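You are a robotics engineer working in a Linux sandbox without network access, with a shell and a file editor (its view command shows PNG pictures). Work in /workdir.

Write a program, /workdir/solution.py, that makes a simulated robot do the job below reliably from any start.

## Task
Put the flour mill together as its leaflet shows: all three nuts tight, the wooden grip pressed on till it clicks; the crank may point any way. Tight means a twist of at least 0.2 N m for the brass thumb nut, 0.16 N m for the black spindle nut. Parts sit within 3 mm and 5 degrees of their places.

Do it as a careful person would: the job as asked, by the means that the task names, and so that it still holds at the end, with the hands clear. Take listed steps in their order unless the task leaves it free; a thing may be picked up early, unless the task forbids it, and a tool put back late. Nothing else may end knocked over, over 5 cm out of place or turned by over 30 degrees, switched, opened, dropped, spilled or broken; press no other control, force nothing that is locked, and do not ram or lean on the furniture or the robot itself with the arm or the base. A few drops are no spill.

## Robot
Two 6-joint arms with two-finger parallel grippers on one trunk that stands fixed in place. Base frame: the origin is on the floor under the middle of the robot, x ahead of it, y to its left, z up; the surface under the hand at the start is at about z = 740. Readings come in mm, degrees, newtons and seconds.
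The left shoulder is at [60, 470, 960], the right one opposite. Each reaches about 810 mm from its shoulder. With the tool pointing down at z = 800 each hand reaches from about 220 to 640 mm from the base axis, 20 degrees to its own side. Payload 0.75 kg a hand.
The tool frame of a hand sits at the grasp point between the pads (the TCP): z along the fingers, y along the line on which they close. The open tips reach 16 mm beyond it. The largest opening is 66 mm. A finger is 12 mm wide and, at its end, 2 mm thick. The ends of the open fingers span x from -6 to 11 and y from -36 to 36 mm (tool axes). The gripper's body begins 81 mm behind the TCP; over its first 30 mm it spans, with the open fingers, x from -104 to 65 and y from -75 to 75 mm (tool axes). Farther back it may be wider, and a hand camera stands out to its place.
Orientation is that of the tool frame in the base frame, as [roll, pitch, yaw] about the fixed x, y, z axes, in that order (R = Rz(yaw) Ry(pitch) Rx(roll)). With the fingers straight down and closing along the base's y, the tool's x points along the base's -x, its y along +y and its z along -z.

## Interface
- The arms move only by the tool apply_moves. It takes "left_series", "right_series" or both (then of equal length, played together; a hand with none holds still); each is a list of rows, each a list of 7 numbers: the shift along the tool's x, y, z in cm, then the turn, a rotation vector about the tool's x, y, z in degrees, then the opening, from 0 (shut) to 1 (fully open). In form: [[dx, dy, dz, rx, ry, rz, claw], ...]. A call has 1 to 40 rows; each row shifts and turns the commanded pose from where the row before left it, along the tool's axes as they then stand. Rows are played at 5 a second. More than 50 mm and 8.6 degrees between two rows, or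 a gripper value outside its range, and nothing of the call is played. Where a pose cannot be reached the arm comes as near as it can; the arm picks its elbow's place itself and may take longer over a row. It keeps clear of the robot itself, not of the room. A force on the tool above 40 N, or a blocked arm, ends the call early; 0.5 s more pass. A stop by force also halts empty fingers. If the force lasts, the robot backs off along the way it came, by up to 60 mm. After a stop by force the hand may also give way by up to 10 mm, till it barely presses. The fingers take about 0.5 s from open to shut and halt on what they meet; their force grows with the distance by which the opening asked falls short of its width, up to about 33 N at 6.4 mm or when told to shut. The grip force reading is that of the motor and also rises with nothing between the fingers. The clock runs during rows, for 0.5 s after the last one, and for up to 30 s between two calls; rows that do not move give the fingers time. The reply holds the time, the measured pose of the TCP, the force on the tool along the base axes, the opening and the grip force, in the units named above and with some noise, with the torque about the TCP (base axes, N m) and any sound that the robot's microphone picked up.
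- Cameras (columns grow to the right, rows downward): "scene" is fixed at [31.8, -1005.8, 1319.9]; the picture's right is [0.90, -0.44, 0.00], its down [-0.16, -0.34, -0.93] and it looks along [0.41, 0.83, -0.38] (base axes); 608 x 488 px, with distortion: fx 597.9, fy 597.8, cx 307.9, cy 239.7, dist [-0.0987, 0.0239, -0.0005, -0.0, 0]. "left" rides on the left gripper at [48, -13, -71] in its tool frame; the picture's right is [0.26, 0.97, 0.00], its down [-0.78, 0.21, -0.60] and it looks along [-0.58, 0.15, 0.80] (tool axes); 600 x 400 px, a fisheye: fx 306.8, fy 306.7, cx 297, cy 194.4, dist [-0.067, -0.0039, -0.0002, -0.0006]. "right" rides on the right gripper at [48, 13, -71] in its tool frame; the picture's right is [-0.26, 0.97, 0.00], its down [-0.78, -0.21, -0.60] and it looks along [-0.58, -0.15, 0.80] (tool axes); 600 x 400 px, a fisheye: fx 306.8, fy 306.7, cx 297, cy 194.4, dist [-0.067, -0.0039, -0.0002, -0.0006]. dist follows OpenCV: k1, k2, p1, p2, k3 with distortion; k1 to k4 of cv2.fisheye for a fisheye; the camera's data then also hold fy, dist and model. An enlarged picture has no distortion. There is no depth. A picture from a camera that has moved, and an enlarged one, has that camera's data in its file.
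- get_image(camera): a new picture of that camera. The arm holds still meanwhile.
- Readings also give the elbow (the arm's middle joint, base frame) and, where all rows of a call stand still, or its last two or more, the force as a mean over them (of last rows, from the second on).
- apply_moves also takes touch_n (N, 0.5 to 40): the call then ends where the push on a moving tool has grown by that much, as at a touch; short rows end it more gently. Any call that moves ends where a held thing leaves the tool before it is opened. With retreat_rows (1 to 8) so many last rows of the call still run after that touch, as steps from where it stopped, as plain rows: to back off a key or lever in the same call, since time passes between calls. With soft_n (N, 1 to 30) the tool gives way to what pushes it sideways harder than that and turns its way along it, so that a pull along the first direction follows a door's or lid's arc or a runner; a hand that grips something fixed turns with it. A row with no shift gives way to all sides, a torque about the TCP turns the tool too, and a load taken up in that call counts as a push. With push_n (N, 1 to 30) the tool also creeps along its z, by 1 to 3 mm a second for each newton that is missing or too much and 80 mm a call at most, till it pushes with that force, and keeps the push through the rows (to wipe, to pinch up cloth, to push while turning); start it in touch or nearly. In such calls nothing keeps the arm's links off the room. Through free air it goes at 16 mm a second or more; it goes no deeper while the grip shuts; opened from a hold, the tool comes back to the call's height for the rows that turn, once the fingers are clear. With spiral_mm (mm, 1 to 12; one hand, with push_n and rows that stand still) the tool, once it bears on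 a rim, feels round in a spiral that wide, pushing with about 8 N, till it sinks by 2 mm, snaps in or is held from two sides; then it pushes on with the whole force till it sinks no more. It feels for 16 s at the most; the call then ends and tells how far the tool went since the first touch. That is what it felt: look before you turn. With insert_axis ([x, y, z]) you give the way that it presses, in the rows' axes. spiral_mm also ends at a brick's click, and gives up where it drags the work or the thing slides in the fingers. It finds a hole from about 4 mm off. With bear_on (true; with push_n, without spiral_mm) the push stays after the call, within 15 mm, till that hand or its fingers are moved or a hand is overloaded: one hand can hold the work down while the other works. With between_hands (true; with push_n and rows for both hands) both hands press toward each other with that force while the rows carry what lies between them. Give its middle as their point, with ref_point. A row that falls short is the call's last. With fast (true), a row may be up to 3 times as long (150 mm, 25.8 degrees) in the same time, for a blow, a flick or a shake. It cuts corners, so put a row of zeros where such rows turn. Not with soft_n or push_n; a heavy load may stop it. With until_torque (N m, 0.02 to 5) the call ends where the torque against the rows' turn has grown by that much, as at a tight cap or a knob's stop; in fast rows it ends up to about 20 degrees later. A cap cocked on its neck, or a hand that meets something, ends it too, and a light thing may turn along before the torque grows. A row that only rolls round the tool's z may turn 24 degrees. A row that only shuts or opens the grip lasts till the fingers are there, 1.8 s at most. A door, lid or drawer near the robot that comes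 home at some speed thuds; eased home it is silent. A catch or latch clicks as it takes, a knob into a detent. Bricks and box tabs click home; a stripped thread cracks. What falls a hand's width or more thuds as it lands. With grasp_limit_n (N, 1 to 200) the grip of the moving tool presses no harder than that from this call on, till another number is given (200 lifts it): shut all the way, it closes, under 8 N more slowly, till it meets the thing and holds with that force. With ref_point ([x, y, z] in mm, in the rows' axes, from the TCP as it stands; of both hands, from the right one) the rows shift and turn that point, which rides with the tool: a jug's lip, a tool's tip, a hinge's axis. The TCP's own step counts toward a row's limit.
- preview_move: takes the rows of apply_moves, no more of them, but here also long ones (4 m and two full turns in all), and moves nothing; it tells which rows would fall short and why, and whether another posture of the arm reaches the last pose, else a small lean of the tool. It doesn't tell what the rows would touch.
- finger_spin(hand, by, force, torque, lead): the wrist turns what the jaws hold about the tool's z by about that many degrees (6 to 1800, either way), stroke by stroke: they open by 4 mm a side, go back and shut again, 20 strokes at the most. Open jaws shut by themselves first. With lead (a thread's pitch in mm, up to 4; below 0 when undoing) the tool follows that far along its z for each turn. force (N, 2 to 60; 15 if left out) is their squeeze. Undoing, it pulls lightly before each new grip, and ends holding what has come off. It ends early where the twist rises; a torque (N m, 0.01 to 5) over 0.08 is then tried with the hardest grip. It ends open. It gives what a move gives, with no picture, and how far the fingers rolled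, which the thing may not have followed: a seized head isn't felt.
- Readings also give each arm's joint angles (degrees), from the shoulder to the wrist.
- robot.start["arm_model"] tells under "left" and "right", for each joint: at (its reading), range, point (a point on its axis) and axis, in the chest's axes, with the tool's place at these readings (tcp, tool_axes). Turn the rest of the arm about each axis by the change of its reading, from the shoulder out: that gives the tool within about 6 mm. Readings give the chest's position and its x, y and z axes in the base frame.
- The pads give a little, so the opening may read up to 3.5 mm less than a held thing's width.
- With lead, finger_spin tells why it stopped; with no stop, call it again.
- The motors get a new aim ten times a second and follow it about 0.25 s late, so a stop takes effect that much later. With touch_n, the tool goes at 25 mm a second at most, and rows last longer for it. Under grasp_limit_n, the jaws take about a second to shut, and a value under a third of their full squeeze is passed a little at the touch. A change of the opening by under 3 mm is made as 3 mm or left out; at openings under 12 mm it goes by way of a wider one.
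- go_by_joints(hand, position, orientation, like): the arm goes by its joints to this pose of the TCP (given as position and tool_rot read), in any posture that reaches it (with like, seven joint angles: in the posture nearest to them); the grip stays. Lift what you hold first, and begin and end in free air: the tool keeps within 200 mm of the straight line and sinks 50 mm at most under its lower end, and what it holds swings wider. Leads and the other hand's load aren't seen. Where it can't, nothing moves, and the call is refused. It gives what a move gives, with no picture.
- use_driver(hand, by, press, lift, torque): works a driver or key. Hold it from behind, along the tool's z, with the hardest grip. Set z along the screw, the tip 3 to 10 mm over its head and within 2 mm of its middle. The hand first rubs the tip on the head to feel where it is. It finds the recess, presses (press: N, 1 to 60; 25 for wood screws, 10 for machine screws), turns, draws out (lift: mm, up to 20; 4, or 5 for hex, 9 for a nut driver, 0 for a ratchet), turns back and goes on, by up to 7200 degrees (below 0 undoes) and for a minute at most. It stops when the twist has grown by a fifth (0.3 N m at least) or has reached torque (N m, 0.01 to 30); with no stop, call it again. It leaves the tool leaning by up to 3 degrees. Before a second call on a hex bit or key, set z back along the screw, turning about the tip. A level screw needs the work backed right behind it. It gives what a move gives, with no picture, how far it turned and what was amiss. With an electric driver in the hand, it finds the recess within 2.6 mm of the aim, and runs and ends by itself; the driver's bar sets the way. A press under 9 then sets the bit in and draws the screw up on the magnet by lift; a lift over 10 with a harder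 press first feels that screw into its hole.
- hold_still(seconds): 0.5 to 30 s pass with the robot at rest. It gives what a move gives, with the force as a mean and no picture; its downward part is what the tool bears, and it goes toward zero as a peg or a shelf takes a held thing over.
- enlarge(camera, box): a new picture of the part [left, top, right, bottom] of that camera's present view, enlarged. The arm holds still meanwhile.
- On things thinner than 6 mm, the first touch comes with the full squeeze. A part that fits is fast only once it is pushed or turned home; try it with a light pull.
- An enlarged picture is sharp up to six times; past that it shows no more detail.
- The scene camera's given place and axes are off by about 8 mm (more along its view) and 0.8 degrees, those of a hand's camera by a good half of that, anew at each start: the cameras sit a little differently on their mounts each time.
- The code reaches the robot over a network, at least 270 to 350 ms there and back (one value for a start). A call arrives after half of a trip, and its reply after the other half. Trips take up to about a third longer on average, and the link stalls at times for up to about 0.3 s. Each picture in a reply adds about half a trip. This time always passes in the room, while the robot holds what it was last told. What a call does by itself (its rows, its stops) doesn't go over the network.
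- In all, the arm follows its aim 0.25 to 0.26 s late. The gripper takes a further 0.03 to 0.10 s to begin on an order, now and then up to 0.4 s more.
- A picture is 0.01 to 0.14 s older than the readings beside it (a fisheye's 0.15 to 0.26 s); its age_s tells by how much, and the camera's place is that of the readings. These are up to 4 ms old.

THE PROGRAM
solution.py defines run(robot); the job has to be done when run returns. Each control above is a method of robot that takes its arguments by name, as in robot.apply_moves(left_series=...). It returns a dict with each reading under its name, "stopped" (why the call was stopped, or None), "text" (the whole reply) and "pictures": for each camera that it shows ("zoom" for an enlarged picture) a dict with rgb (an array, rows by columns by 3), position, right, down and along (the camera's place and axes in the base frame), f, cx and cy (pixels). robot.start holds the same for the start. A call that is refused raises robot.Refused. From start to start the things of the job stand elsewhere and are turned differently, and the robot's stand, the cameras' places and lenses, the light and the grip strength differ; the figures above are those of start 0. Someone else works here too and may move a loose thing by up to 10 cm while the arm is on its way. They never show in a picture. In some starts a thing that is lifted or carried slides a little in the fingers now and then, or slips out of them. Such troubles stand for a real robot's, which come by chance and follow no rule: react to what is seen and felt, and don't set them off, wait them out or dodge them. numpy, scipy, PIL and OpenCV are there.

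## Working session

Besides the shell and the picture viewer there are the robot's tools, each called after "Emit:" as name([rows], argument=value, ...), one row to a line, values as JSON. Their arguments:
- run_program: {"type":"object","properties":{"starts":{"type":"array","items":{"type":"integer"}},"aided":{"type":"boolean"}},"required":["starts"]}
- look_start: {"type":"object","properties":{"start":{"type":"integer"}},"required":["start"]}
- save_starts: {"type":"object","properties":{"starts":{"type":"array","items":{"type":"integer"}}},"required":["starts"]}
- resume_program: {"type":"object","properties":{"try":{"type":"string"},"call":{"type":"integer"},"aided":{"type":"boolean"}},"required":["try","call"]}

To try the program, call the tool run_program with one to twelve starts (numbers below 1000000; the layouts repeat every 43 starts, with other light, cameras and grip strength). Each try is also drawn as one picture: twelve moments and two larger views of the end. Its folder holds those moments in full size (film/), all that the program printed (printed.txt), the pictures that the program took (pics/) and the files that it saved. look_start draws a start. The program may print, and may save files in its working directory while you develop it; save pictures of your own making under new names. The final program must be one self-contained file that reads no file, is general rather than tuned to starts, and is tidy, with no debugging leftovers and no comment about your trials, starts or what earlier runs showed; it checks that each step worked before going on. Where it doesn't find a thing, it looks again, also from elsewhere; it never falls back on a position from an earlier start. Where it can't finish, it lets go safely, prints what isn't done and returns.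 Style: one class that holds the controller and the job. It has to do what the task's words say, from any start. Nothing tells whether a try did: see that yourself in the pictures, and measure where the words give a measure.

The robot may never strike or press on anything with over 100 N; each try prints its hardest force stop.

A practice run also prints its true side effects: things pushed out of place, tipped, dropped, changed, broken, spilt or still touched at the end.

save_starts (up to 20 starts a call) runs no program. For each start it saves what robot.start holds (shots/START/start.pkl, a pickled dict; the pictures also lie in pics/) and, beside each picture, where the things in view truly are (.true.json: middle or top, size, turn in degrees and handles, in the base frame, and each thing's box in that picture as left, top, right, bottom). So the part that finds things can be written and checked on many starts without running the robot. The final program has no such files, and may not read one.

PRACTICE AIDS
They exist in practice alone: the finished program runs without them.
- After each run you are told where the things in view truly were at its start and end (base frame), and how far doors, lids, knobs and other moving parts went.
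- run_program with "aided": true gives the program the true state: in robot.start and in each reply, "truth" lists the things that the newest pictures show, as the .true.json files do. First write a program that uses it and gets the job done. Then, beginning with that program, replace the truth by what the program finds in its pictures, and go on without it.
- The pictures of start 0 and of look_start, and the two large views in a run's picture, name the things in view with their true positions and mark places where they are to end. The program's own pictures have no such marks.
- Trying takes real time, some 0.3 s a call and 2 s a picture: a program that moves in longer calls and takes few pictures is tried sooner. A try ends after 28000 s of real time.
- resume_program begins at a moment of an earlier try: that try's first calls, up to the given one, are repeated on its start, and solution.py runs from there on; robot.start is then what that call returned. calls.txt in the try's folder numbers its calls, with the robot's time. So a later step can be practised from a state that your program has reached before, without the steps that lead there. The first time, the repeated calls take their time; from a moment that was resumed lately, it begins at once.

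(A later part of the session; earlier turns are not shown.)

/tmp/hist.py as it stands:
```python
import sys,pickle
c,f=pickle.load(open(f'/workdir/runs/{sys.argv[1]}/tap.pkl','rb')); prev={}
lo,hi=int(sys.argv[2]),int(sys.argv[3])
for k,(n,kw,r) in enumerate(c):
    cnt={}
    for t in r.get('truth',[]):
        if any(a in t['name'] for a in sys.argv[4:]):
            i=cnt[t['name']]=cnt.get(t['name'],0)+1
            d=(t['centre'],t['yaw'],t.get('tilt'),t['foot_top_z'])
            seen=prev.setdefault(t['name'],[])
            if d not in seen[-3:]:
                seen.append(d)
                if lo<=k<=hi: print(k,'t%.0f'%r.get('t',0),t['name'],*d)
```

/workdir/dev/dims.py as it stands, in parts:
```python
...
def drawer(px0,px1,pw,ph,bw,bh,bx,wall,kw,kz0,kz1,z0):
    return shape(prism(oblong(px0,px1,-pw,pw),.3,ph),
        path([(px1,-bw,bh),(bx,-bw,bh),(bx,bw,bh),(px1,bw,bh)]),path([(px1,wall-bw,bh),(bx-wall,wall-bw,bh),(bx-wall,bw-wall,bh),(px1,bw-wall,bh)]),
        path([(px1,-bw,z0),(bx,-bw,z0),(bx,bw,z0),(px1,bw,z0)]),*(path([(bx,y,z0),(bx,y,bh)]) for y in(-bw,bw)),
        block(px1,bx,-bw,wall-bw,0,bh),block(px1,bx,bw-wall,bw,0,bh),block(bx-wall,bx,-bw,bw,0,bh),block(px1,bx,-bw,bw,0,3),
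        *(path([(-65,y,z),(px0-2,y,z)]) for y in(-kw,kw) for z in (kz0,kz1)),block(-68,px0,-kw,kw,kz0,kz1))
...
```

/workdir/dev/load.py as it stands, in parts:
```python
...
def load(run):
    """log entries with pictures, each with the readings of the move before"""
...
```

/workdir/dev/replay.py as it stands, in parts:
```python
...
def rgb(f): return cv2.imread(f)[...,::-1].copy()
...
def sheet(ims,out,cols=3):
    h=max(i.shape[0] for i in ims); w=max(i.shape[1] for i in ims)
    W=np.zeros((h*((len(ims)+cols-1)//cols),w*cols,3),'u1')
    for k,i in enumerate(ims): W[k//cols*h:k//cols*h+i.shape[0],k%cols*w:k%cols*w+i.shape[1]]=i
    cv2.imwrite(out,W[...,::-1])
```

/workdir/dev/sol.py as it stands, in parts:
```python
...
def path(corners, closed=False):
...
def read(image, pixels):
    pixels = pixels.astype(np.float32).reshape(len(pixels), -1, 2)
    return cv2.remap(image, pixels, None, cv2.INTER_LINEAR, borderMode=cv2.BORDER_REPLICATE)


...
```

Emit:
run_program(starts=[13,14,15,16,17,18], aided=true)

```text
start 13: the program ran to its end; ended at 2403 s after 1234 calls; force stops 0; side effects: none; picture: runs/043_start13/film.png
truly, at the start (base frame, mm): red mill body middle [536.0, 39.0, 835.0], turned -90.0 degrees; flour drawer middle [500.0, -155.0, 767.0], turned -90.0 degrees; grey millstone middle [462.0, 191.0, 759.0], turned -88.0 degrees; brass bush middle [538.0, 324.0, 754.0], turned -88.0 degrees; drive shaft middle [678.0, 183.0, 798.0], turned -88.0 degrees; beige millstone middle [459.0, 301.0, 760.0], turned -88.0 degrees; wooden stone casing middle [572.0, 193.0, 771.0], turned -88.0 degrees; copper hopper middle [646.0, 309.0, 770.0], turned -88.0 degrees; black pillar middle [677.0, -180.0, 791.0], turned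 -90.0 degrees; black pillar middle [677.0, -280.0, 791.0], turned -90.0 degrees; red bridge bar middle [620.0, -230.0, 762.0], turned -90.0 degrees; mill crank middle [558.0, -278.0, 765.0], turned -90.0 degrees; brass thumb nut middle [500.0, -235.0, 757.0], turned -90.0 degrees; brass thumb nut middle [500.0, -305.0, 757.0], turned -90.0 degrees; black spindle nut middle [440.0, -235.0, 758.0], turned -90.0 degrees; wooden crank grip middle [440.0, -305.0, 770.0], turned -90.0 degrees
truly, at the end (base frame, mm): red mill body middle [301.0, -3.0, 835.0], turned -30.0 degrees; flour drawer middle [285.0, -29.0, 768.0], turned -30.0 degrees; grey millstone middle [301.0, -2.0, 804.0], turned -112.0 degrees; drive shaft middle [301.0, -3.0, 870.0], turned -161.0 degrees; beige millstone middle [301.0, -2.0, 823.0], turned -99.0 degrees; wooden stone casing middle [302.0, -1.0, 816.0], turned -170.0 degrees; copper hopper middle [302.0, -1.0, 854.0], turned -178.0 degrees; black pillar middle [355.0, -36.0, 836.0], turned -63.0 degrees; black pillar middle [246.0, 30.0, 836.0], turned 28.0 degrees; red bridge bar middle [301.0, -2.0, 881.0], turned -31.0 degrees; mill crank middle [294.0, -39.0, 919.0], turned -102.0 degrees; brass thumb nut middle [356.0, -35.0, 892.0], turned -70.0 degrees; brass thumb nut middle [245.0, 30.0, 892.0], turned -58.0 degrees; black spindle nut middle [301.0, -3.0, 927.0], turned 52.0 degrees; wooden crank grip middle [286.0, -78.0, 933.0], turned -52.0 degrees; crank board middle [554.0, -230.0, 752.0], turned -90.0 degrees
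all done

start 14: the program ran to its end; ended at 1196 s after 569 calls; force stops 0; side effects: none; picture: runs/043_start14/film.png
truly, at the start (base frame, mm): red mill body middle [573.0, 6.0, 835.0], turned -74.0 degrees; flour drawer middle [500.0, -155.0, 767.0], turned -90.0 degrees; grey millstone middle [432.0, 183.0, 759.0], turned -87.0 degrees; brass bush middle [505.0, 318.0, 754.0], turned -87.0 degrees; drive shaft middle [648.0, 181.0, 798.0], turned -87.0 degrees; beige millstone middle [426.0, 293.0, 760.0], turned -87.0 degrees; wooden stone casing middle [542.0, 188.0, 771.0], turned -87.0 degrees; copper hopper middle [613.0, 306.0, 770.0], turned -87.0 degrees; black pillar middle [677.0, -180.0, 791.0], turned -90.0 degrees; black pillar middle [677.0, -280.0, 791.0], turned -90.0 degrees; red bridge bar middle [620.0, -230.0, 762.0], turned -90.0 degrees; mill crank middle [558.0, -278.0, 765.0], turned -90.0 degrees; brass thumb nut middle [500.0, -235.0, 757.0], turned -90.0 degrees; brass thumb nut middle [500.0, -305.0, 757.0], turned -90.0 degrees; black spindle nut middle [440.0, -235.0, 758.0], turned -90.0 degrees; wooden crank grip middle [440.0, -305.0, 770.0], turned -90.0 degrees
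truly, at the end (base frame, mm): red mill body middle [300.0, 2.0, 835.0], turned -30.0 degrees; flour drawer middle [284.0, -23.0, 768.0], turned -30.0 degrees; grey millstone middle [432.0, 183.0, 759.0], turned -87.0 degrees; brass bush middle [505.0, 318.0, 754.0], turned -87.0 degrees; drive shaft middle [648.0, 181.0, 798.0], turned -87.0 degrees; beige millstone middle [426.0, 293.0, 760.0], turned -87.0 degrees; wooden stone casing middle [542.0, 188.0, 771.0], turned -87.0 degrees; copper hopper middle [613.0, 306.0, 770.0], turned -87.0 degrees; black pillar middle [677.0, -180.0, 791.0], turned -90.0 degrees; black pillar middle [677.0, -280.0, 791.0], turned -90.0 degrees; red bridge bar middle [620.0, -230.0, 762.0], turned -90.0 degrees; mill crank middle [558.0, -278.0, 765.0], turned -90.0 degrees; brass thumb nut middle [500.0, -235.0, 757.0], turned -90.0 degrees; brass thumb nut middle [500.0, -305.0, 757.0], turned -90.0 degrees; black spindle nut middle [440.0, -235.0, 758.0], turned -90.0 degrees; wooden crank grip middle [440.0, -305.0, 770.0], turned -90.0 degrees
<run_path>.Setback: the drawer does not shut

start 15: the program ran to its end; ended at 1992 s after 967 calls; force stops 0; side effects: none; picture: runs/043_start15/film.png
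truly, at the start (base frame, mm): red mill body middle [588.0, 33.0, 835.0], turned -73.0 degrees; flour drawer middle [494.0, -155.0, 767.0], turned -89.0 degrees; grey millstone middle [435.0, 209.0, 759.0], turned -90.0 degrees; brass bush middle [516.0, 338.0, 754.0], turned -90.0 degrees; drive shaft middle [650.0, 192.0, 798.0], turned -90.0 degrees; beige millstone middle [436.0, 319.0, 760.0], turned -90.0 degrees; wooden stone casing middle [545.0, 206.0, 771.0], turned -90.0 degrees; copper hopper middle [623.0, 319.0, 770.0], turned -90.0 degrees; black pillar middle [671.0, -179.0, 791.0], turned -89.0 degrees; black pillar middle [672.0, -279.0, 791.0], turned -89.0 degrees; red bridge bar middle [615.0, -229.0, 762.0], turned -89.0 degrees; mill crank middle [553.0, -278.0, 765.0], turned -89.0 degrees; brass thumb nut middle [495.0, -235.0, 757.0], turned -89.0 degrees; brass thumb nut middle [495.0, -305.0, 757.0], turned -89.0 degrees; black spindle nut middle [435.0, -236.0, 758.0], turned -89.0 degrees; wooden crank grip middle [435.0, -306.0, 770.0], turned -89.0 degrees
truly, at the end (base frame, mm): red mill body middle [298.0, -2.0, 835.0], turned -30.0 degrees; flour drawer middle [282.0, -27.0, 768.0], turned -30.0 degrees; grey millstone middle [298.0, -1.0, 804.0], turned -117.0 degrees; brass bush middle [298.0, -1.0, 817.0], turned -147.0 degrees; drive shaft middle [298.0, -2.0, 870.0], turned -162.0 degrees; beige millstone middle [298.0, -1.0, 823.0], turned -100.0 degrees; wooden stone casing middle [298.0, -1.0, 816.0], turned -169.0 degrees; copper hopper middle [298.0, -1.0, 854.0], turned -124.0 degrees; black pillar middle [243.0, 30.0, 836.0], turned -131.0 degrees; black pillar middle [354.0, -35.0, 836.0], turned -66.0 degrees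; red bridge bar middle [298.0, -1.0, 881.0], turned -30.0 degrees; mill crank middle [291.0, -38.0, 919.0], turned -102.0 degrees; brass thumb nut middle [353.0, -34.0, 892.0], turned -59.0 degrees; brass thumb nut middle [243.0, 30.0, 892.0], turned -148.0 degrees; black spindle nut middle [298.0, -2.0, 927.0], turned 27.0 degrees; wooden crank grip middle [283.0, -77.0, 933.0], turned -56.0 degrees
all done

start 16: the program ran to its end; ended at 1085 s after 495 calls; force stops 2, the hardest at 42 N; side effects: none; picture: runs/043_start16/film.png
truly, at the start (base frame, mm): red mill body middle [571.0, 43.0, 835.0], turned -91.0 degrees; flour drawer middle [500.0, -155.0, 767.0], turned -90.0 degrees; grey millstone middle [429.0, 197.0, 759.0], turned -88.0 degrees; brass bush middle [504.0, 329.0, 754.0], turned -88.0 degrees; drive shaft middle [645.0, 189.0, 798.0], turned -88.0 degrees; beige millstone middle [425.0, 307.0, 760.0], turned -88.0 degrees; wooden stone casing middle [539.0, 199.0, 771.0], turned -88.0 degrees; copper hopper middle [612.0, 315.0, 770.0], turned -88.0 degrees; black pillar middle [677.0, -180.0, 791.0], turned -90.0 degrees; black pillar middle [677.0, -280.0, 791.0], turned -90.0 degrees; red bridge bar middle [620.0, -230.0, 762.0], turned -90.0 degrees; mill crank middle [558.0, -278.0, 765.0], turned -90.0 degrees; brass thumb nut middle [500.0, -235.0, 757.0], turned -90.0 degrees; brass thumb nut middle [500.0, -305.0, 757.0], turned -90.0 degrees; black spindle nut middle [440.0, -235.0, 758.0], turned -90.0 degrees; wooden crank grip middle [440.0, -305.0, 770.0], turned -90.0 degrees
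truly, at the end (base frame, mm): red mill body middle [300.0, -1.0, 835.0], turned -27.0 degrees; flour drawer middle [286.0, -28.0, 768.0], turned -27.0 degrees; grey millstone middle [429.0, 197.0, 759.0], turned -88.0 degrees; brass bush middle [504.0, 329.0, 754.0], turned -88.0 degrees; drive shaft middle [645.0, 189.0, 798.0], turned -88.0 degrees; beige millstone middle [425.0, 307.0, 760.0], turned -88.0 degrees; wooden stone casing middle [539.0, 199.0, 771.0], turned -88.0 degrees; copper hopper middle [612.0, 315.0, 770.0], turned -88.0 degrees; black pillar middle [677.0, -180.0, 791.0], turned -90.0 degrees; black pillar middle [677.0, -280.0, 791.0], turned -90.0 degrees; red bridge bar middle [620.0, -230.0, 762.0], turned -90.0 degrees; mill crank middle [558.0, -278.0, 765.0], turned -90.0 degrees; brass thumb nut middle [500.0, -235.0, 757.0], turned -90.0 degrees; brass thumb nut middle [500.0, -305.0, 757.0], turned -90.0 degrees; black spindle nut middle [440.0, -235.0, 758.0], turned -90.0 degrees; wooden crank grip middle [440.0, -305.0, 770.0], turned -90.0 degrees
<run_path>.Setback: the drawer does not shut

start 17: the program ran to its end; ended at 1576 s after 645 calls; force stops 0; side effects: none; picture: runs/043_start17/film.png
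truly, at the start (base frame, mm): red mill body middle [548.0, -2.0, 835.0], turned -96.0 degrees; flour drawer middle [500.0, -155.0, 767.0], turned -90.0 degrees; grey millstone middle [434.0, 204.0, 759.0], turned -90.0 degrees; brass bush middle [514.0, 334.0, 754.0], turned -90.0 degrees; drive shaft middle [649.0, 189.0, 798.0], turned -90.0 degrees; beige millstone middle [434.0, 314.0, 760.0], turned -90.0 degrees; wooden stone casing middle [544.0, 202.0, 771.0], turned -90.0 degrees; copper hopper middle [621.0, 316.0, 770.0], turned -90.0 degrees; black pillar middle [677.0, -180.0, 791.0], turned -90.0 degrees; black pillar middle [677.0, -280.0, 791.0], turned -90.0 degrees; red bridge bar middle [620.0, -230.0, 762.0], turned -90.0 degrees; mill crank middle [558.0, -278.0, 765.0], turned -90.0 degrees; brass thumb nut middle [500.0, -235.0, 757.0], turned -90.0 degrees; brass thumb nut middle [500.0, -305.0, 757.0], turned -90.0 degrees; black spindle nut middle [440.0, -235.0, 758.0], turned -90.0 degrees; wooden crank grip middle [440.0, -305.0, 770.0], turned -90.0 degrees
truly, at the end (base frame, mm): red mill body middle [454.0, 84.0, 835.0], turned -4.0 degrees; flour drawer middle [412.0, -13.0, 764.0], turned -81.0 degrees; grey millstone middle [434.0, 211.0, 759.0], turned -91.0 degrees; brass bush middle [517.0, 339.0, 754.0], turned -91.0 degrees; drive shaft middle [648.0, 191.0, 798.0], turned -91.0 degrees; beige millstone middle [436.0, 321.0, 760.0], turned -91.0 degrees; wooden stone casing middle [544.0, 206.0, 771.0], turned -91.0 degrees; copper hopper middle [623.0, 318.0, 770.0], turned -91.0 degrees; black pillar middle [677.0, -180.0, 791.0], turned -90.0 degrees; black pillar middle [677.0, -280.0, 791.0], turned -90.0 degrees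; red bridge bar middle [620.0, -230.0, 762.0], turned -90.0 degrees; mill crank middle [558.0, -278.0, 765.0], turned -90.0 degrees; brass thumb nut middle [500.0, -235.0, 757.0], turned -90.0 degrees; brass thumb nut middle [500.0, -305.0, 757.0], turned -90.0 degrees; black spindle nut middle [440.0, -235.0, 758.0], turned -90.0 degrees; wooden crank grip middle [440.0, -305.0, 770.0], turned -90.0 degrees
<run_path>.Setback: the drawer was not found

start 18: the program ran to its end; ended at 1897 s after 953 calls; force stops 0; side effects: none; picture: runs/043_start18/film.png
truly, at the start (base frame, mm): red mill body middle [540.0, 28.0, 835.0], turned -108.0 degrees; flour drawer middle [500.0, -155.0, 767.0], turned -90.0 degrees; grey millstone middle [431.0, 211.0, 759.0], turned -93.0 degrees; brass bush middle [518.0, 336.0, 754.0], turned -93.0 degrees; drive shaft middle [645.0, 184.0, 798.0], turned -93.0 degrees; beige millstone middle [437.0, 321.0, 760.0], turned -93.0 degrees; wooden stone casing middle [541.0, 203.0, 771.0], turned -93.0 degrees; copper hopper middle [624.0, 312.0, 770.0], turned -93.0 degrees; black pillar middle [677.0, -180.0, 791.0], turned -90.0 degrees; black pillar middle [677.0, -280.0, 791.0], turned -90.0 degrees; red bridge bar middle [620.0, -230.0, 762.0], turned -90.0 degrees; mill crank middle [558.0, -278.0, 765.0], turned -90.0 degrees; brass thumb nut middle [500.0, -235.0, 757.0], turned -90.0 degrees; brass thumb nut middle [500.0, -305.0, 757.0], turned -90.0 degrees; black spindle nut middle [440.0, -235.0, 758.0], turned -90.0 degrees; wooden crank grip middle [440.0, -305.0, 770.0], turned -90.0 degrees
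truly, at the end (base frame, mm): red mill body middle [300.0, -4.0, 835.0], turned -32.0 degrees; flour drawer middle [283.0, -29.0, 768.0], turned -32.0 degrees; grey millstone middle [300.0, -4.0, 804.0], turned -122.0 degrees; brass bush middle [301.0, -5.0, 817.0], turned -146.0 degrees; drive shaft middle [301.0, -5.0, 870.0], turned -165.0 degrees; beige millstone middle [300.0, -4.0, 823.0], turned -103.0 degrees; wooden stone casing middle [300.0, -5.0, 816.0], turned -121.0 degrees; copper hopper middle [301.0, -5.0, 854.0], turned -129.0 degrees; black pillar middle [246.0, 30.0, 836.0], turned -47.0 degrees; black pillar middle [354.0, -38.0, 836.0], turned 39.0 degrees; red bridge bar middle [300.0, -5.0, 881.0], turned -32.0 degrees; mill crank middle [291.0, -40.0, 919.0], turned -106.0 degrees; brass thumb nut middle [246.0, 30.0, 892.0], turned -63.0 degrees; brass thumb nut middle [354.0, -38.0, 892.0], turned -163.0 degrees; black spindle nut middle [300.0, -4.0, 927.0], turned -123.0 degrees; wooden crank grip middle [280.0, -78.0, 933.0], turned -51.0 degrees
all done
```

```bash
cd /workdir && for s in 13 14 15 16 17 18; do echo == $s; grep -E "^note" runs/043_start$s/log.txt | tr '\n' ';' | cut -c1-700; echo; grep -E "seat drawer|poise drawer" runs/043_start$s/log.txt | head -9 | cut -c1-90; done
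```

```text
== 13
note missing [];note the drawer does not shut;note the drawer does not shut;note the drawer does not shut;note the crank slid in the fingers;

   seat drawer [ 1.04 -1.64 -1.5 ] lean 0.7 yaw 0.0
   seat drawer [-7.15  1.04 -0.18] lean 0.6 yaw 0.0
   poise drawer right cost 17.9 yaw -259 tilt 30
   seat drawer [ 0.12  0.46 -0.11] lean 0.9 yaw -0.2
   poise drawer right cost 17.8 yaw -259 tilt 30
   seat drawer [ 0.24  0.3  -0.31] lean 0.9 yaw -0.2
   poise drawer right cost 17.9 yaw -259 tilt 30
   seat drawer [ 0.16  0.28 -0.22] lean 0.8 yaw -0.2
   poise drawer right cost 17.8 yaw -259 tilt 30
== 14
note survey drawer [ 517. -159.  767.] off by 17;note missing [];note the drawer is not in its place;note the drawer is not in its place;note the drawer does not shut;note the drawer does not shut;note the drawer does not shut;note the drawer does not shut;note the drawer does not shut;note the drawer does not shut;

   seat drawer [-4.68  0.04 -0.07] lean 0.6 yaw -1.0
   seat drawer [-2.81 -0.02 -0.01] lean 0.6 yaw 0.5
   seat drawer [-0.32 -0.12 -2.9 ] lean 0.2 yaw -0.0
   seat drawer [-7.05  1.13 -0.25] lean 0.5 yaw 0.1
   poise drawer right cost 18.1 yaw -250 tilt 30
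   seat drawer [ 0.08  0.66 -0.17] lean 0.9 yaw -0.3
   poise drawer right cost 17.7 yaw -260 tilt 30
   seat drawer [ 0.23  0.75 -0.37] lean 0.9 yaw -0.3
   poise drawer right cost 17.7 yaw -260 tilt 30
== 15
note survey drawer [ 510. -157.  767.] off by 16;note survey pillar 2 [ 707. -175.  780.] off by 37;note missing [];note the pillar 2 is not where it was;note the pillar 2 is not where it was;note the crank is not where it was;

   seat drawer [ 1.1  -1.73 -1.81] lean 0.3 yaw -0.1
   seat drawer [-4.98  0.81  0.16] lean 0.4 yaw -0.3
   poise drawer right cost 17.4 yaw -259 tilt 30
   seat drawer [ 0.32  0.71 -0.36] lean 0.6 yaw -0.3
   seat drawer [ 0.41  0.11 -0.88] lean 0.4 yaw 0.0
== 16
note missing [];note the drawer does not shut;note the drawer does not shut;note the drawer does not shut;note the drawer does not shut;note the drawer does not shut;note the drawer does not shut;

   seat drawer [ 1.06 -1.78 -1.6 ] lean 0.5 yaw 0.0
   seat drawer [-9.34  0.82 -0.19] lean 0.4 yaw -0.2
   poise drawer right cost 17.8 yaw -257 tilt 30
   seat drawer [ 0.12  0.39 -0.06] lean 1.0 yaw -0.4
   poise drawer right cost 17.8 yaw -257 tilt 30
   seat drawer [ 0.2   0.27 -0.07] lean 1.0 yaw -0.4
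   poise drawer right cost 17.8 yaw -257 tilt 30
   seat drawer [ 0.11  0.51 -0.05] lean 1.0 yaw -0.3
   poise drawer right cost 17.7 yaw -257 tilt 30
== 17
note missing [];note the drawer is not in its place;note the drawer is not in its place;note the drawer slipped out;note the drawer was not found;note the drawer was not found;note the drawer was not found;

   seat drawer [-105.41    5.09   -5.83] lean 1.0 yaw 0.6
   seat drawer [-1.22 -3.52 -0.45] lean 7.1 yaw -1.0
== 18
note survey drawer [ 515. -156.  769.] off by 15;note missing [];

   seat drawer [ 0.69 -1.78 -1.05] lean 0.6 yaw -0.1
   seat drawer [-2.05  1.02 -3.52] lean 0.3 yaw -0.1
   poise drawer right cost 18.3 yaw -241 tilt 30
   seat drawer [ 0.46  0.68 -0.49] lean 0.8 yaw -0.3
   seat drawer [ 0.26  0.22 -0.79] lean 0.5 yaw -0.2
```

```bash
cd /workdir && awk '/> shut_drawer/{f=1} f' runs/043_start14/log.txt | cut -c1-150 | head -42; awk '/> shut_drawer/{f=1} f' runs/043_start16/log.txt | grep -B6 -A3 "stopped" | cut -c1-190 | head -30
```

```text
> shut_drawer #209 t459
> inspect #209 t459 drawer 25
   #210 left  to [177. 165. 978.] err [ 1.  -2.1  3.8 -0.5  0.3  0.1] F [ 2. -5.  1.] w 65.6
   #210 right to [ 177. -164.  978.] err [-2.3 -1.4  4.9  1.  -0.1 -0.3] F [2. 6. 2.] w 65.9
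   v102 left  body          ok  0.78 n1461 u1.6 [ 1.1 -0.5  0.1  0.   0.   0.1] 0.4s
   v103 right body          ok  0.80 n1060 u1.4 [ 0.4  0.1  0.1 -0.1  0.  -0.2] 0.3s
   inspect drawer [ 0.66  0.66  0.77  0.82  0.72  0.51  0.28  0.24  0.11  0.01 -0.  ]
   v102 left  drawer        ok  0.80 n  83 u2.1 [-0.7  0.5 -0.9 -0.2  0.1  0.3] 0.1s
   v103 right drawer        ok  0.88 n 235 u2.9 [-0.1  0.5  0.5  0.8 -0.2 -0.2] 0.1s
   seat drawer [-7.05  1.13 -0.25] lean 0.5 yaw 0.1
   poise drawer right cost 18.1 yaw -250 tilt 30
   #213 right to [ 242. -109.  805.] err [ 1.5 -0.1 -2.7 -0.2 -0.2 -0. ] F [1. 0. 4.] w 65.9
   #213 left  to [178. 165. 978.] err [-1.   1.7 -4.3  0.9  0.3  0.4] F [-0.  2.  0.] w 65.6
   v104 right drawer        ok  0.90 n  94 u1.1 [ 0.1  0.6  0.5  0.1 -0.1  0. ] 0.1s
   v104 right body          ok  0.75 n 473 u0.9 [ 0.  -0.  -0.2 -0.1  0.  -0. ] 0.1s
   v104 right body          ok  0.75 n 475 u0.4 [ 0.  0. -0. -0. -0.  0.] 0.1s
   v105 left  drawer        ok  0.77 n  54 u0.4 [ 0.   0.1 -0.1 -0.   0.   0. ] 0.1s
   v105 left  body          ok  0.77 n1051 u1.5 [-0.   0.3 -0.   0.   0.   0. ] 0.2s
   v105 left  body          ok  0.77 n1053 u0.6 [-0.   0.1  0.   0.  -0.   0. ] 0.2s
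   #216 squeeze {'right': 0} [(0.0, 25.6)]
   #217 right to [ 242. -108.  785.] err [ 0.6  1.   0.  -0.3 -0.  -0.1] F [-3. -4.  3.] w 0.0
   #218 right to [251. -92. 785.] err [-2.7 -2.  -0.9 -0.1  0.7  0.5] F [ -7. -12.   8.] w 0.0 strain [ 0.2 -0.1 -0.2 -0.1 -0.8  0.5]
   #219 right to [ 241. -109.  785.] err [0.9 1.5 2.3 0.5 0.2 0.1] F [ 5.  5. -6.] w 0.0
   #220 right to [ 242. -108.  788.] err [-0.1 -0.1  0.1  0.  -0.1 -0. ] F [ 4.  4. -4.] w 0.0
   #221 squeeze {'right': 7.0} [(6.1, 0.1)]
   #222 right to [ 242. -109.  964.] err [ 0.  -1.2  0.1 -0.2 -0.2  0.2] F [ 0.  1. -5.] w 6.1
   #223 squeeze {'right': 66} [(65.9, 0.0)]
   #224 right to [ 177. -164.  978.] err [0.4 2.4 1.4 0.7 0.2 0. ] F [ 2.  7. -1.] w 65.9
> inspect #224 t496 drawer 25
   v106 left  body          ok  0.79 n1435 u0.6 [ 0.  -0.2  0.1 -0.  -0.  -0. ] 0.4s
   v107 right body          ok  0.81 n1060 u1.1 [ 0.6 -0.1  0.1 -0.1 -0.  -0.1] 0.3s
   inspect drawer [ 0.89  0.83  0.63  0.37  0.33  0.18  0.04 -0.01 -0.02 -0.05  0.02]
   v106 left  drawer        ok  0.97 n  35 u0.4 [ 0.1  0.1 -0.2 -0.  -0.  -0.6] 0.1s
   v107 right drawer        ok  0.91 n 219 u2.5 [-0.7  0.2  0.1  0.6 -0.6  0.3] 0.1s
   seat drawer [ 0.08  0.66 -0.17] lean 0.9 yaw -0.3
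   poise drawer right cost 17.7 yaw -260 tilt 30
   #227 right to [ 244. -103.  805.] err [ 0.8 -0.8 -5.  -0.5  0.  -0.1] F [2. 0. 3.] w 65.9
   #227 left  to [178. 165. 978.] err [-0.4  0.7  1.8 -0.3  0.  -0.4] F [-1. -1. -4.] w 65.6
   v108 right drawer        ok  0.90 n 136 u1.5 [ 0.2 -0.1  1.   0.1 -0.1  0.1] 0.1s
   v108 right body          ok  0.74 n 691 u2.0 [-0.1 -0.5 -0.3 -0.1 -0.  -0. ] 0.1s
   v108 right body          ok  0.74 n 688 u0.7 [ 0. -0. -0. -0. -0.  0.] 0.1s
   v109 left  drawer        ok  0.91 n  24 u0.7 [ 0.  -0.2  0.2 -0.  -0.  -0. ] 0.1s
   v155 right body          ok  0.76 n 654 u0.6 [ 0. -0. -0. -0. -0. -0.] 0.1s
   v156 left  drawer        hidden
   v156 left  body          ok  0.77 n1040 u0.7 [-0.  -0.1  0.1 -0.  -0.   0. ] 0.2s
   v156 left  body          ok  0.77 n1039 u0.2 [-0.  0.  0. -0. -0.  0.] 0.2s
   #431 squeeze {'right': 0} [(0.0, 26.3)]
   #432 right to [ 247. -106.  785.] err [ 0.5  0.7  1.  -0.3  0.2 -0. ] F [-3. -4.  4.] w 0.0
   #433 apply_moves stopped in row 9 (right hand): the force on the tool passed its limit at 40 N (the readings are from after the stop); the commanded pose is now the measured one stopped i
   #433 right to [254. -91. 785.] err [-5.1 -5.7 -3.4 -0.7  0.6  0.3] F [ 1. -1.  2.] w 0.0 strain [0. 0. 0. 0. 0. 0.]
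   #434 right to [ 246. -107.  785.] err [-0.1 -0.8 -0.5 -0.2 -0.1  0.1] F [ 4.  6. -4.] w 0.0
   #435 right to [ 246. -108.  785.] err [-0.  -0.1  0.2 -0.   0.   0. ] F [ 3.  4. -4.] w 0.0
--
   v171 right body          ok  0.74 n 663 u0.6 [ 0.  0. -0. -0. -0.  0.] 0.1s
   v172 left  drawer        hidden
   v172 left  body          ok  0.77 n1038 u0.7 [-0.1  0.1 -0.1  0.   0.   0. ] 0.2s
   v172 left  body          ok  0.77 n1040 u0.3 [-0.  0. -0. -0.  0.  0.] 0.2s
   #487 squeeze {'right': 0} [(0.0, 26.0)]
   #488 right to [ 247. -106.  785.] err [ 0.  -0.3  0.8 -0.1 -0.2 -0.1] F [1. 0. 2.] w 0.0
   #489 apply_moves stopped in row 9 (right hand): the force on the tool passed its limit at 42 N (the readings are from after the stop); the commanded pose is now the measured one stopped i
   #489 right to [254. -91. 785.] err [-6.6 -6.4 -2.4 -0.9  0.9  1. ] F [-2. -2.  1.] w 0.0 strain [0. 0. 0. 0. 0. 0.]
   #490 right to [ 246. -107.  785.] err [ 1.5  0.2 -1.   0.1 -0.1 -0.3] F [ 5.  5. -6.] w 0.0
   #491 right to [ 247. -107.  784.] err [-0.  -0.1  0.1  0.  -0.1 -0. ] F [ 4.  4. -5.] w 0.0
```

```bash
cd /workdir && awk '/checkpoint body/{f=1} f&&/> find #/{exit} f' runs/043_start17/log.txt | grep -v "body  *ok" | cut -c1-170 | head -120
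```

```text
checkpoint body call 91
> stand_up #91 t230 drawer
   plan drawer right cost 17.0 tilt 11 swing -40 place 11.5 [0 0] 0.0s
> grasp #91 t230 drawer 16.961055997692608 right
   #92 right to [ 440. -154.  861.] err [ 0.7  0.2  2.3  0.4 -0.3 -0. ] F [1. 1. 2.] w 66.1
   #92 left  to [251. 148. 980.] err [-1.1 -0.3  5.8 -0.7 -0.5 -0.2] F [ 3. -6. -1.] w 65.8
   v064 right drawer        ok  0.92 n 709 u1.1 [-2.5  0.5  0.3 -0.  -0.2 -0.3] 0.5s
   #94 right to [ 437. -153.  811.] err [ 1.   2.3  0.5  0.1 -0.2 -0.2] F [ 1. -0.  3.] w 66.1
   v065 right drawer        ok  0.91 n 751 u1.8 [ 1.  -0.3  0.1 -0.  -0.2 -0. ] 0.3s
   #96 squeeze {'right': 35} [(35.0, 0.0)]
   #97 right to [ 438. -153.  778.] err [ 0.3 -2.8  0.2 -0.2 -0.1 -0.1] F [0. 1. 2.] w 35.0
   #98 right to [ 438. -153.  778.] err [ 0.2  2.  -0.4  0.1  0.1  0.3] F [-5. -6.  2.] w 35.0
   #99 right to [ 438. -153.  778.] err [-2.2 -0.6 -0.6 -0.2  0.2 -0.2] F [ 6.  6. -5.] w 35.0
   #100 squeeze {'right': 0} [(14.8, 33.2)]
   #101 right to [ 436. -154.  802.] err [ 1.3  1.  -1.1  0.1 -0.   0.1] F [ 1.  2. -5.] w 14.8
   v066 right drawer        ok  0.95 n 217 u0.9 [ 0.9  0.1 -0.2 -0.1  0.4  0.2] 0.3s
> place #102 t253 drawer right
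   #104 right to [ 295. -186.  782.] err [ 1.9  0.7  3.1  0.2 -0.6  0.1] F [1. 0. 3.] w 14.8
> pass_gate #104 t261 drawer right 106
   v068 right drawer        ok  0.98 n 142 u1.6 [ 0.2  0.2  0.   0.2 -0.1 -0. ] 0.2s
   v069 left  drawer        ok  0.86 n 497 u2.5 [-1.3 -2.3  0.4 -0.3 -0.2  0.1] 0.2s
   #107 right to [ 302. -176.  781.] err [-1.6 -1.3 -0.5 -0.2  0.1  0.2] F [-4. -4.  1.] w 14.8
   v070 right drawer        ok  0.97 n 151 u1.1 [ 0.   0.1  0.1  0.2 -0.1  0. ] 0.2s
   v071 left  drawer        ok  0.86 n 482 u1.3 [ 0.3 -0.2 -0.1 -0.1 -0.1  0.1] 0.1s
   #110 right to [ 303. -174.  782.] err [-0.5 -0.2 -0.9 -0.1 -0.2 -0.3] F [-4. -4.  1.] w 14.8
   #111 right to [ 303. -174.  782.] err [-0.4  1.3 -0.3  0.1 -0.1  0.2] F [-3. -4.  0.] w 14.8
   #112 right to [ 303. -174.  782.] err [ 0.3  0.  -0.1  0.   0.2  0.1] F [ 2.  2. -2.] w 14.8
   miss [-0.11  0.27] [ 0.12  0.06 -0.19  0.02  0.18  0.05]
   #113 right to [ 308. -165.  781.] err [-3.  -5.5 -3.  -1.   1.  -0.4] F [ -8. -11.   4.] w 14.8 strain [ 0.2 -0.2 -0.3  0.1 -0.9 -0.4]
   v072 right drawer        JLT 0.96 n 214 u2.8 [ 5.8  5.  -0.7  3.5 -0.7  0.3] 0.5s
   gate 106 lag 105.1 99.3
   #115 right to [ 302. -168.  786.] err [ 0.7 -0.8  0.3 -0.2  0.  -0.6] F [ 0. -2. -6.] w 14.8
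   #116 right to [ 304. -164.  786.] err [-1.6 -4.4 -2.5 -0.8  0.7 -0.4] F [-6. -7. -0.] w 14.8 strain [ 0.   0.   0.   0.  -0.5 -0.2]
   v073 right drawer        JLT 0.93 n 160 u0.9 [-0.4 -2.3  2.4  0.2 -0.8 -1.4] 0.5s
   gate 106 lag 98.6 101.2
   #118 apply_moves stopped in row 7 (right hand): the force on the tool changed by as much as was asked; the commanded pose now lies on the row's line, as far along as t
   #118 right to [351. -78. 782.] err [-40.9 -76.  -10.2  -2.7   2.   -4. ] F [ 4.  5. -3.] w 14.8 strain [0. 0. 0. 0. 0. 0.]
   out 86.4329384426891
   #119 right to [ 309. -156.  784.] err [-0.4 -1.2  1.7 -0.1  0.   0.6] F [ 4.  5. -6.] w 14.8
   #120 right to [ 312. -152.  784.] err [-3.9 -4.3 -4.3 -0.6  0.6  0.4] F [-2. -4. -1.] w 15.1 strain [ 0.   0.  -0.7 -0.   0.1  0.6]
   #121 apply_moves stopped in row 5 (right hand): the force on the tool changed by as much as was asked; the commanded pose now lies on the row's line, as far along as t
   #121 right to [351. -78. 782.] err [-39.  -72.4  -8.1  -2.3   1.6   2.2] F [ 4.  6. -3.] w 14.8 strain [0. 0. 0. 0. 0. 0.]
   out 81.59073939253841
   #122 right to [ 312. -152.  784.] err [-1.2 -3.5 -0.5 -0.3  0.1 -0.5] F [ 4.  4. -6.] w 14.8
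   #123 right to [ 314. -148.  784.] err [-1.3 -4.3 -2.7 -1.1  0.5  0.5] F [-3. -6. -3.] w 14.8 strain [ 0.   0.  -0.1  0.4 -0.8  0.3]
   #124 apply_moves stopped in row 5 (right hand): the force on the tool changed by as much as was asked; the commanded pose now lies on the row's line, as far along as t
   #124 right to [351. -78. 782.] err [-33.2 -68.8  -7.7  -2.6   1.6   1.9] F [ 5.  6. -2.] w 14.8 strain [0. 0. 0. 0. 0. 0.]
   out 75.74527194447907
   #125 right to [ 315. -147.  784.] err [-0.2 -4.2 -0.5 -0.3 -0.  -0.3] F [ 5.  6. -5.] w 14.8
   #126 right to [ 317. -143.  784.] err [-2.4 -4.1 -3.3 -1.1  0.5  0.5] F [-1. -2. -3.] w 14.8 strain [-0.   0.  -0.2  0.5 -0.6  0. ]
   #127 apply_moves stopped in row 4 (right hand): the force on the tool changed by as much as was asked; the commanded pose now lies on the row's line, as far along as t
   #127 right to [351. -78. 782.] err [-34.  -65.7  -8.5  -2.4   1.5   1.5] F [ 3.  4. -0.] w 14.8 strain [0. 0. 0. 0. 0. 0.]
   out 73.24003871495815
   #128 right to [ 316. -145.  784.] err [-1.8 -2.2 -1.3 -0.4  0.1 -0.4] F [ 4.  6. -5.] w 14.8
   #129 right to [ 318. -140.  783.] err [-2.7 -4.3 -2.4 -0.6  0.5  0.1] F [-4. -6. -2.] w 14.8 strain [ 0.   0.  -0.6 -0.1 -0.2  0.3]
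   #130 apply_moves stopped in row 6 (right hand): the force on the tool changed by as much as was asked; the commanded pose now lies on the row's line, as far along as t
   #130 right to [351. -78. 782.] err [-29.4 -60.   -7.7  -2.4   1.4   1.8] F [ 4.  6. -1.] w 15.1 strain [0. 0. 0. 0. 0. 0.]
   out 66.0813637294143
   #131 right to [ 319. -138.  783.] err [-0.5 -4.4 -0.9 -0.4  0.1 -0.3] F [ 5.  6. -5.] w 14.8
   #132 right to [ 322. -134.  783.] err [-4.3 -2.9 -3.  -0.9  0.6 -0.4] F [-6. -8. -1.] w 14.8 strain [-0.3  0.  -0.4  0.3 -0.5 -1. ]
   #133 apply_moves stopped in row 6 (right hand): the force on the tool changed by as much as was asked; the commanded pose now lies on the row's line, as far along as t
   #133 right to [351. -78. 782.] err [-23.4 -50.4  -8.4  -2.7   1.4   2.5] F [ 4.  6. -1.] w 15.1 strain [0. 0. 0. 0. 0. 0.]
   out 54.871322364812606
   #134 right to [ 324. -129.  783.] err [-2.1 -3.9 -1.3 -0.4  0.2 -0.6] F [ 4.  5. -5.] w 14.8
   #135 right to [ 327. -124.  783.] err [-3.9 -6.1 -1.9 -1.4  0.9 -0.1] F [-10. -10.  -0.] w 14.8 strain [ 0.   0.  -0.4  0.3 -1.3 -0.3]
   #136 right to [ 323. -130.  781.] err [ 0.2 -0.3  0.1 -0.   0.1  0.1] F [-0.  0. -1.] w 14.8
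   #137 squeeze {'right': 22} [(21.8, 0.0)]
   #138 right to [ 323. -130.  966.] err [-0.5 -0.3  1.7 -0.1 -0.2  0.2] F [ 1.  1. -3.] w 21.8
   #139 squeeze {'right': 66} [(65.8, 0.1)]
   #140 right to [ 253. -139.  979.] err [ 0.1  0.3  2.7  0.5  0.  -0.1] F [ 4.  5. -1.] w 65.8
> inspect #140 t347 drawer 58.871322364812606
   v074 left  body          REJ 0.12 n1291 u2.0 [ 0.9 -0.3  0.6 -0.  -0.1 -0. ] 0.8s
   v075 right body          JLT 0.78 n 939 u5.0 [21.1 33.1 -1.1 -0.   0.  -2.1] 0.7s
   inspect drawer [ 0.18  0.13  0.02 -0.04 -0.    0.05  0.06  0.1   0.12  0.13  0.14  0.12  0.09  0.12  0.11  0.08  0.05  0.04  0.06  0.05  0.06  0.05  0.06  0.08  0.09  
note the drawer is not in its place
> recover #142 t347 drawer
> inspect #142 t347 drawer 110
   #143 right to [ 275. -107.  979.] err [-0.8  2.1 -4.4 -0.3  0.3 -0.1] F [-3. -5. -2.] w 65.8
   inspect drawer [0.29 0.13 0.11 0.05 0.04 0.01 0.05 0.1  0.1  0.1  0.09 0.09 0.1  0.08 0.04 0.04 0.05 0.03 0.03 0.02 0.03 0.04 0.06 0.06 0.08 0.07 0.09 0.08 0.11 0.13 0
 0.34 0.31 0.36 0.33 0.25 0.07 0.06 0.03 0.04 0.04 0.12 0.14 0.17 0.19 0.28 0.38 0.46 0.55 0.52]
   v076 left  drawer        ok  0.76 n 281 u4.8 [-3.6  4.  -8.7 -0.3  1.   0.6] 0.2s
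   v077 right drawer        REJ 0.41 n 526 u1.2 [ 0.5 -0.5 -0.5 -0.1 -0.   0.1] 0.2s
   seat drawer [-105.41    5.09   -5.83] lean 1.0 yaw 0.6
> stand_up #145 t358 drawer
   plan drawer right cost 15.5 tilt 10 swing 7 place 11.3 [0 0] 0.0s
> grasp #145 t358 drawer 15.483396069811175 right
   #146 right to [ 318. -129.  858.] err [ 1.8 -1.2  2.5 -0.1 -0.2  0.2] F [1. 0. 3.] w 65.8
   #146 left  to [265. 172. 979.] err [-1.1 -2.3  3.9 -0.4 -0.2  0.2] F [ 3. -6. -1.] w 65.8
   v078 right drawer        ok  0.88 n 713 u5.1 [ 2.7 -7.8 -4.9  0.3 -1.   0.5] 0.3s
   #148 right to [ 321. -136.  803.] err [ 0.9 -1.9 -2.6 -0.  -0.2 -0.1] F [0. 1. 2.] w 65.8
   v079 right drawer        ok  0.85 n 754 u1.2 [ 0.2 -0.9 -0.6 -0.   0.   0. ] 0.3s
   #150 squeeze {'right': 22} [(21.8, 0.0)]
   #151 right to [ 321. -137.  769.] err [-1.   1.   1.4 -0.1  0.1 -0.2] F [-0. -1.  3.] w 21.8
   #152 right to [ 321. -137.  769.] err [-0.5 -0.2  0.2 -0.2  0.1  0. ] F [-1. -2.  3.] w 21.8
   #153 squeeze {'right': 0} [(14.8, 33.9)]
   #154 right to [ 315. -147.  769.] err [ 0.1  1.5  0.4  0.1  0.1 -0.1] F [ 4.  6. -5.] w 14.8
   v080 right drawer        ok  0.96 n 146 u1.4 [ 1.   0.3  0.6 -0.  -0.1 -0.2] 0.2s
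> place #155 t391 drawer right
   #157 right to [ 312. -145.  782.] err [-0.8  0.2  1.9 -0.2  0.2  0.2] F [1. 2. 2.] w 14.8
> pass_gate #157 t397 drawer right 106
   v082 right drawer        ok  0.95 n  92 u0.6 [ 0.2  0.2 -0.2  0.  -0.1  0. ] 0.1s
   v083 left  drawer        ok  0.90 n 511 u3.2 [ 0.3  0.4 -1.1 -0.1 -0.4 -0.1] 0.2s
   #160 right to [ 319. -136.  782.] err [-0.4 -1.2 -1.2 -0.1 -0.2  0.1] F [-4. -5.  1.] w 14.8
   v084 right drawer        ok  0.96 n 144 u0.7 [ 0.1  0.1 -0.   0.   0.1  0.1] 0.2s
   v085 left  drawer        ok  0.90 n 487 u1.8 [ 0.5 -0.1  0.1 -0.1 -0.1  0. ] 0.1s
   #163 right to [ 320. -134.  782.] err [ 1.5  0.4 -1.7 -0.1 -0.1 -0.2] F [-4. -5.  2.] w 14.8
   #164 right to [ 320. -134.  782.] err [ 0.2 -0.1  1.  -0.1 -0.1  0. ] F [ 5.  5. -6.] w 14.8
   #165 right to [ 320. -134.  782.] err [-0.3  0.2  0.6  0.2 -0.1 -0. ] F [ 2.  4. -2.] w 14.8
   #166 right to [ 320. -134.  782.] err [-1.2 -1.4  0.2 -0.3  0.2 -0. ] F [-2. -1.  1.] w 14.8
   #167 right to [ 320. -134.  782.] err [ 0.6 -0.2  0.4  0.2 -0.1  0.1] F [-3. -3.  3.] w 14.8
   #168 right to [ 320. -134.  782.] err [ 0.6 -0.8 -0.8 -0.1  0.1 -0. ] F [-3. -5.  1.] w 14.8
   miss [0.47 1.52] [ 0.56 -0.9  -0.99 -0.11  0.07 -0.04]
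   #169 right to [ 325. -126.  782.] err [-2.9 -7.2 -4.4 -1.1  0.7 -0.2] F [ -8. -12.   4.] w 14.8 strain [ 0.2 -0.1 -0.8  0.3 -0.4 -0.2]
   v086 right drawer        JLT 0.95 n 205 u2.2 [ 6.2  7.3 -2.5  3.8 -0.2  1.4] 0.5s
   gate 106 lag 106.3 98.8
   #171 right to [ 318. -129.  788.] err [-0.1 -0.4 -0.6 -0.2 -0.  -0.2] F [ 0. -0. -6.] w 14.8
   #172 right to [ 320. -125.  788.] err [ 0.5  1.1 -0.3  0.  -0.2 -0.2] F [-0. -2. -1.] w 14.8 strain [-0.1  0.1 -0.1  0.3  0.2 -0.5]
   v087 right drawer        ok  0.91 n 158 u3.9 [ 0.4  0.7 -0.3  0.4 -0.1  0.3] 0.2s
   gate 106 lag 91.1 90.8
   #174 right to [367. -44. 786.] err [ 0.7 -5.4 -2.  -0.4  0.2  0.1] F [ -9. -16.   3.] w 14.8 strain [ 0.3  0.3 -1.   0.1  0.4 -0.1]
```

```bash
cd /workdir && python3 /tmp/hist.py 043_start17 95 200 "drawer" "mill body" | cut -c1-110 | head -60
```

```text
100 t251 flour drawer [500.0, -155.0, 768.0] -90.0 0 [750.0, 785.0]
101 t253 flour drawer [502.0, -154.0, 792.0] -90.0 0 [774.0, 809.0]
102 t0 flour drawer [502.0, -154.0, 792.0] -90.0 0 [774.0, 810.0]
103 t0 flour drawer [502.0, -154.0, 792.0] -90.0 0 [775.0, 810.0]
104 t261 flour drawer [327.0, -129.0, 777.0] -28.0 1 [759.0, 795.0]
107 t264 flour drawer [331.0, -121.0, 771.0] -28.0 0 [753.0, 789.0]
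110 t268 flour drawer [334.0, -119.0, 770.0] -29.0 0 [753.0, 788.0]
111 t269 flour drawer [333.0, -117.0, 771.0] -28.0 0 [753.0, 789.0]
112 t271 flour drawer [334.0, -118.0, 771.0] -28.0 1 [753.0, 789.0]
113 t273 flour drawer [336.0, -116.0, 769.0] -30.0 1 [750.0, 787.0]
115 t276 flour drawer [335.0, -115.0, 774.0] -30.0 2 [754.0, 794.0]
116 t281 flour drawer [335.0, -114.0, 773.0] -30.0 1 [754.0, 791.0]
118 t284 red mill body [406.0, 13.0, 835.0] -25.0 0 [740.0, 930.0]
118 t284 flour drawer [342.0, -106.0, 765.0] -32.0 3 [744.0, 786.0]
119 t286 flour drawer [336.0, -106.0, 780.0] -27.0 4 [758.0, 802.0]
120 t291 flour drawer [335.0, -105.0, 773.0] -27.0 3 [752.0, 795.0]
121 t293 red mill body [409.0, 17.0, 835.0] -26.0 0 [740.0, 930.0]
121 t293 flour drawer [337.0, -99.0, 766.0] -25.0 2 [746.0, 786.0]
122 t295 flour drawer [338.0, -105.0, 779.0] -28.0 5 [755.0, 802.0]
123 t300 flour drawer [339.0, -101.0, 775.0] -27.0 3 [753.0, 796.0]
124 t302 red mill body [412.0, 21.0, 835.0] -27.0 0 [740.0, 930.0]
124 t302 flour drawer [343.0, -96.0, 766.0] -26.0 2 [747.0, 786.0]
125 t304 flour drawer [342.0, -101.0, 779.0] -28.0 5 [755.0, 802.0]
126 t309 flour drawer [341.0, -95.0, 774.0] -27.0 3 [753.0, 795.0]
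127 t311 red mill body [413.0, 23.0, 835.0] -27.0 0 [740.0, 930.0]
127 t311 flour drawer [343.0, -93.0, 766.0] -26.0 2 [746.0, 786.0]
128 t312 flour drawer [341.0, -96.0, 777.0] -28.0 4 [754.0, 800.0]
129 t317 flour drawer [343.0, -94.0, 776.0] -28.0 4 [753.0, 798.0]
130 t319 red mill body [417.0, 29.0, 835.0] -29.0 0 [740.0, 930.0]
130 t319 flour drawer [347.0, -87.0, 766.0] -26.0 2 [746.0, 786.0]
131 t321 flour drawer [346.0, -92.0, 777.0] -28.0 4 [755.0, 800.0]
132 t326 flour drawer [345.0, -87.0, 774.0] -28.0 3 [753.0, 795.0]
133 t328 red mill body [421.0, 37.0, 835.0] -31.0 0 [740.0, 930.0]
133 t328 flour drawer [353.0, -77.0, 766.0] -25.0 2 [746.0, 786.0]
134 t330 flour drawer [350.0, -82.0, 777.0] -28.0 5 [754.0, 800.0]
135 t335 flour drawer [350.0, -80.0, 775.0] -28.0 3 [753.0, 796.0]
137 t338 flour drawer [351.0, -84.0, 757.0] -29.0 0 [740.0, 775.0]
153 t389 flour drawer [352.0, -83.0, 758.0] -30.0 0 [740.0, 776.0]
154 t391 flour drawer [347.0, -92.0, 759.0] -30.0 0 [741.0, 777.0]
157 t397 flour drawer [343.0, -92.0, 772.0] -31.0 0 [754.0, 790.0]
159 t0 flour drawer [343.0, -93.0, 772.0] -31.0 0 [754.0, 789.0]
160 t400 flour drawer [350.0, -85.0, 770.0] -31.0 0 [752.0, 787.0]
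162 t0 flour drawer [350.0, -85.0, 770.0] -31.0 0 [752.0, 788.0]
163 t403 flour drawer [353.0, -81.0, 770.0] -31.0 0 [752.0, 788.0]
164 t405 flour drawer [351.0, -82.0, 772.0] -31.0 0 [754.0, 790.0]
165 t407 flour drawer [351.0, -81.0, 772.0] -31.0 1 [754.0, 790.0]
166 t408 flour drawer [350.0, -83.0, 771.0] -31.0 0 [753.0, 789.0]
167 t410 flour drawer [352.0, -82.0, 772.0] -31.0 1 [753.0, 790.0]
168 t412 flour drawer [352.0, -82.0, 770.0] -31.0 0 [752.0, 788.0]
169 t414 flour drawer [353.0, -81.0, 766.0] -31.0 1 [749.0, 784.0]
170 t0 flour drawer [353.0, -81.0, 766.0] -31.0 1 [748.0, 784.0]
171 t417 flour drawer [350.0, -78.0, 774.0] -32.0 3 [753.0, 795.0]
172 t422 flour drawer [353.0, -73.0, 774.0] -32.0 3 [752.0, 795.0]
174 t427 red mill body [422.0, 37.0, 835.0] -31.0 0 [740.0, 931.0]
174 t427 flour drawer [400.0, 1.0, 771.0] -32.0 2 [751.0, 792.0]
175 t429 red mill body [423.0, 39.0, 837.0] -31.0 1 [740.0, 933.0]
175 t429 flour drawer [401.0, 4.0, 773.0] -32.0 3 [752.0, 794.0]
176 t430 red mill body [423.0, 39.0, 837.0] -31.0 1 [740.0, 934.0]
177 t432 flour drawer [401.0, 4.0, 771.0] -32.0 1 [752.0, 790.0]
178 t437 red mill body [421.0, 37.0, 835.0] -31.0 0 [740.0, 930.0]
```

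```bash
cd /workdir && cat > /tmp/gate.py <<'E'
import sys,pickle,re,glob,numpy as np
for run in sorted(sum([glob.glob(f'/workdir/runs/{r}_start*') for r in sys.argv[1:]],[])):
    L=open(run+'/log.txt').read(); c,f=pickle.load(open(run+'/tap.pkl','rb'))
    for m in re.finditer(r'> pass_gate #\d+ t\d+ drawer(.*?)(?=\n> |\Z)',L,re.S):
      for g in re.finditer(r'   miss \[([^\]]*)\] \[([^\]]*)\]\n   #(\d+) right to [^\n]*err (\[[^\]]*\]).*?gate 106 lag ([\d. ]+)',m[1],re.S):
        k=int(g[3]); row=[]
        for j in (k-1,k):
            T={t['name']:t for t in c[j][2].get('truth',[])}
            b,d=T['red mill body'],T['flour drawer']; a=np.radians(b['yaw']+90); e=np.radians(d['yaw']+90)
            v=np.array(d['centre'][:2])+68*np.array([np.cos(e),np.sin(e)])-b['centre'][:2]
            row.append('x%6.1f y%5.1f z%s dyaw%3d'%(v@[np.cos(a),np.sin(a)],v@[-np.sin(a),np.cos(a)],[int(z-740) for z in d['foot_top_z']],d['yaw']-b['yaw']))
        print(run[-11:],*row,'lag',g[5],sep=' | ')
E
timeout 200 python3 /tmp/gate.py 039 042 043
```

```text
/039_start0 | x -69.8 y -1.8 z[12, 48] dyaw -1 | x -59.9 y -0.1 z[12, 48] dyaw  0 | lag | 98.6Traceback (most recent call last):
  File "/tmp/gate.py", line 3, in <module>
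    L=open(run+'/log.txt').read(); c,f=pickle.load(open(run+'/tap.pkl','rb'))
                                                   ~~~~^^^^^^^^^^^^^^^^^^^^^
FileNotFoundError: [Errno 2] No such file or directory: '/workdir/runs/039_start1/tap.pkl'
```

```bash
cd /workdir && python3 - <<'E'
import sys; sys.path.insert(0,'/workdir/dev')
from replay import *
sheet([rgb(f'runs/043_start17/v0{n}.jpg') for n in (70,71,72)],'/tmp/a.png',3)
E
```

```text
(no output)
```

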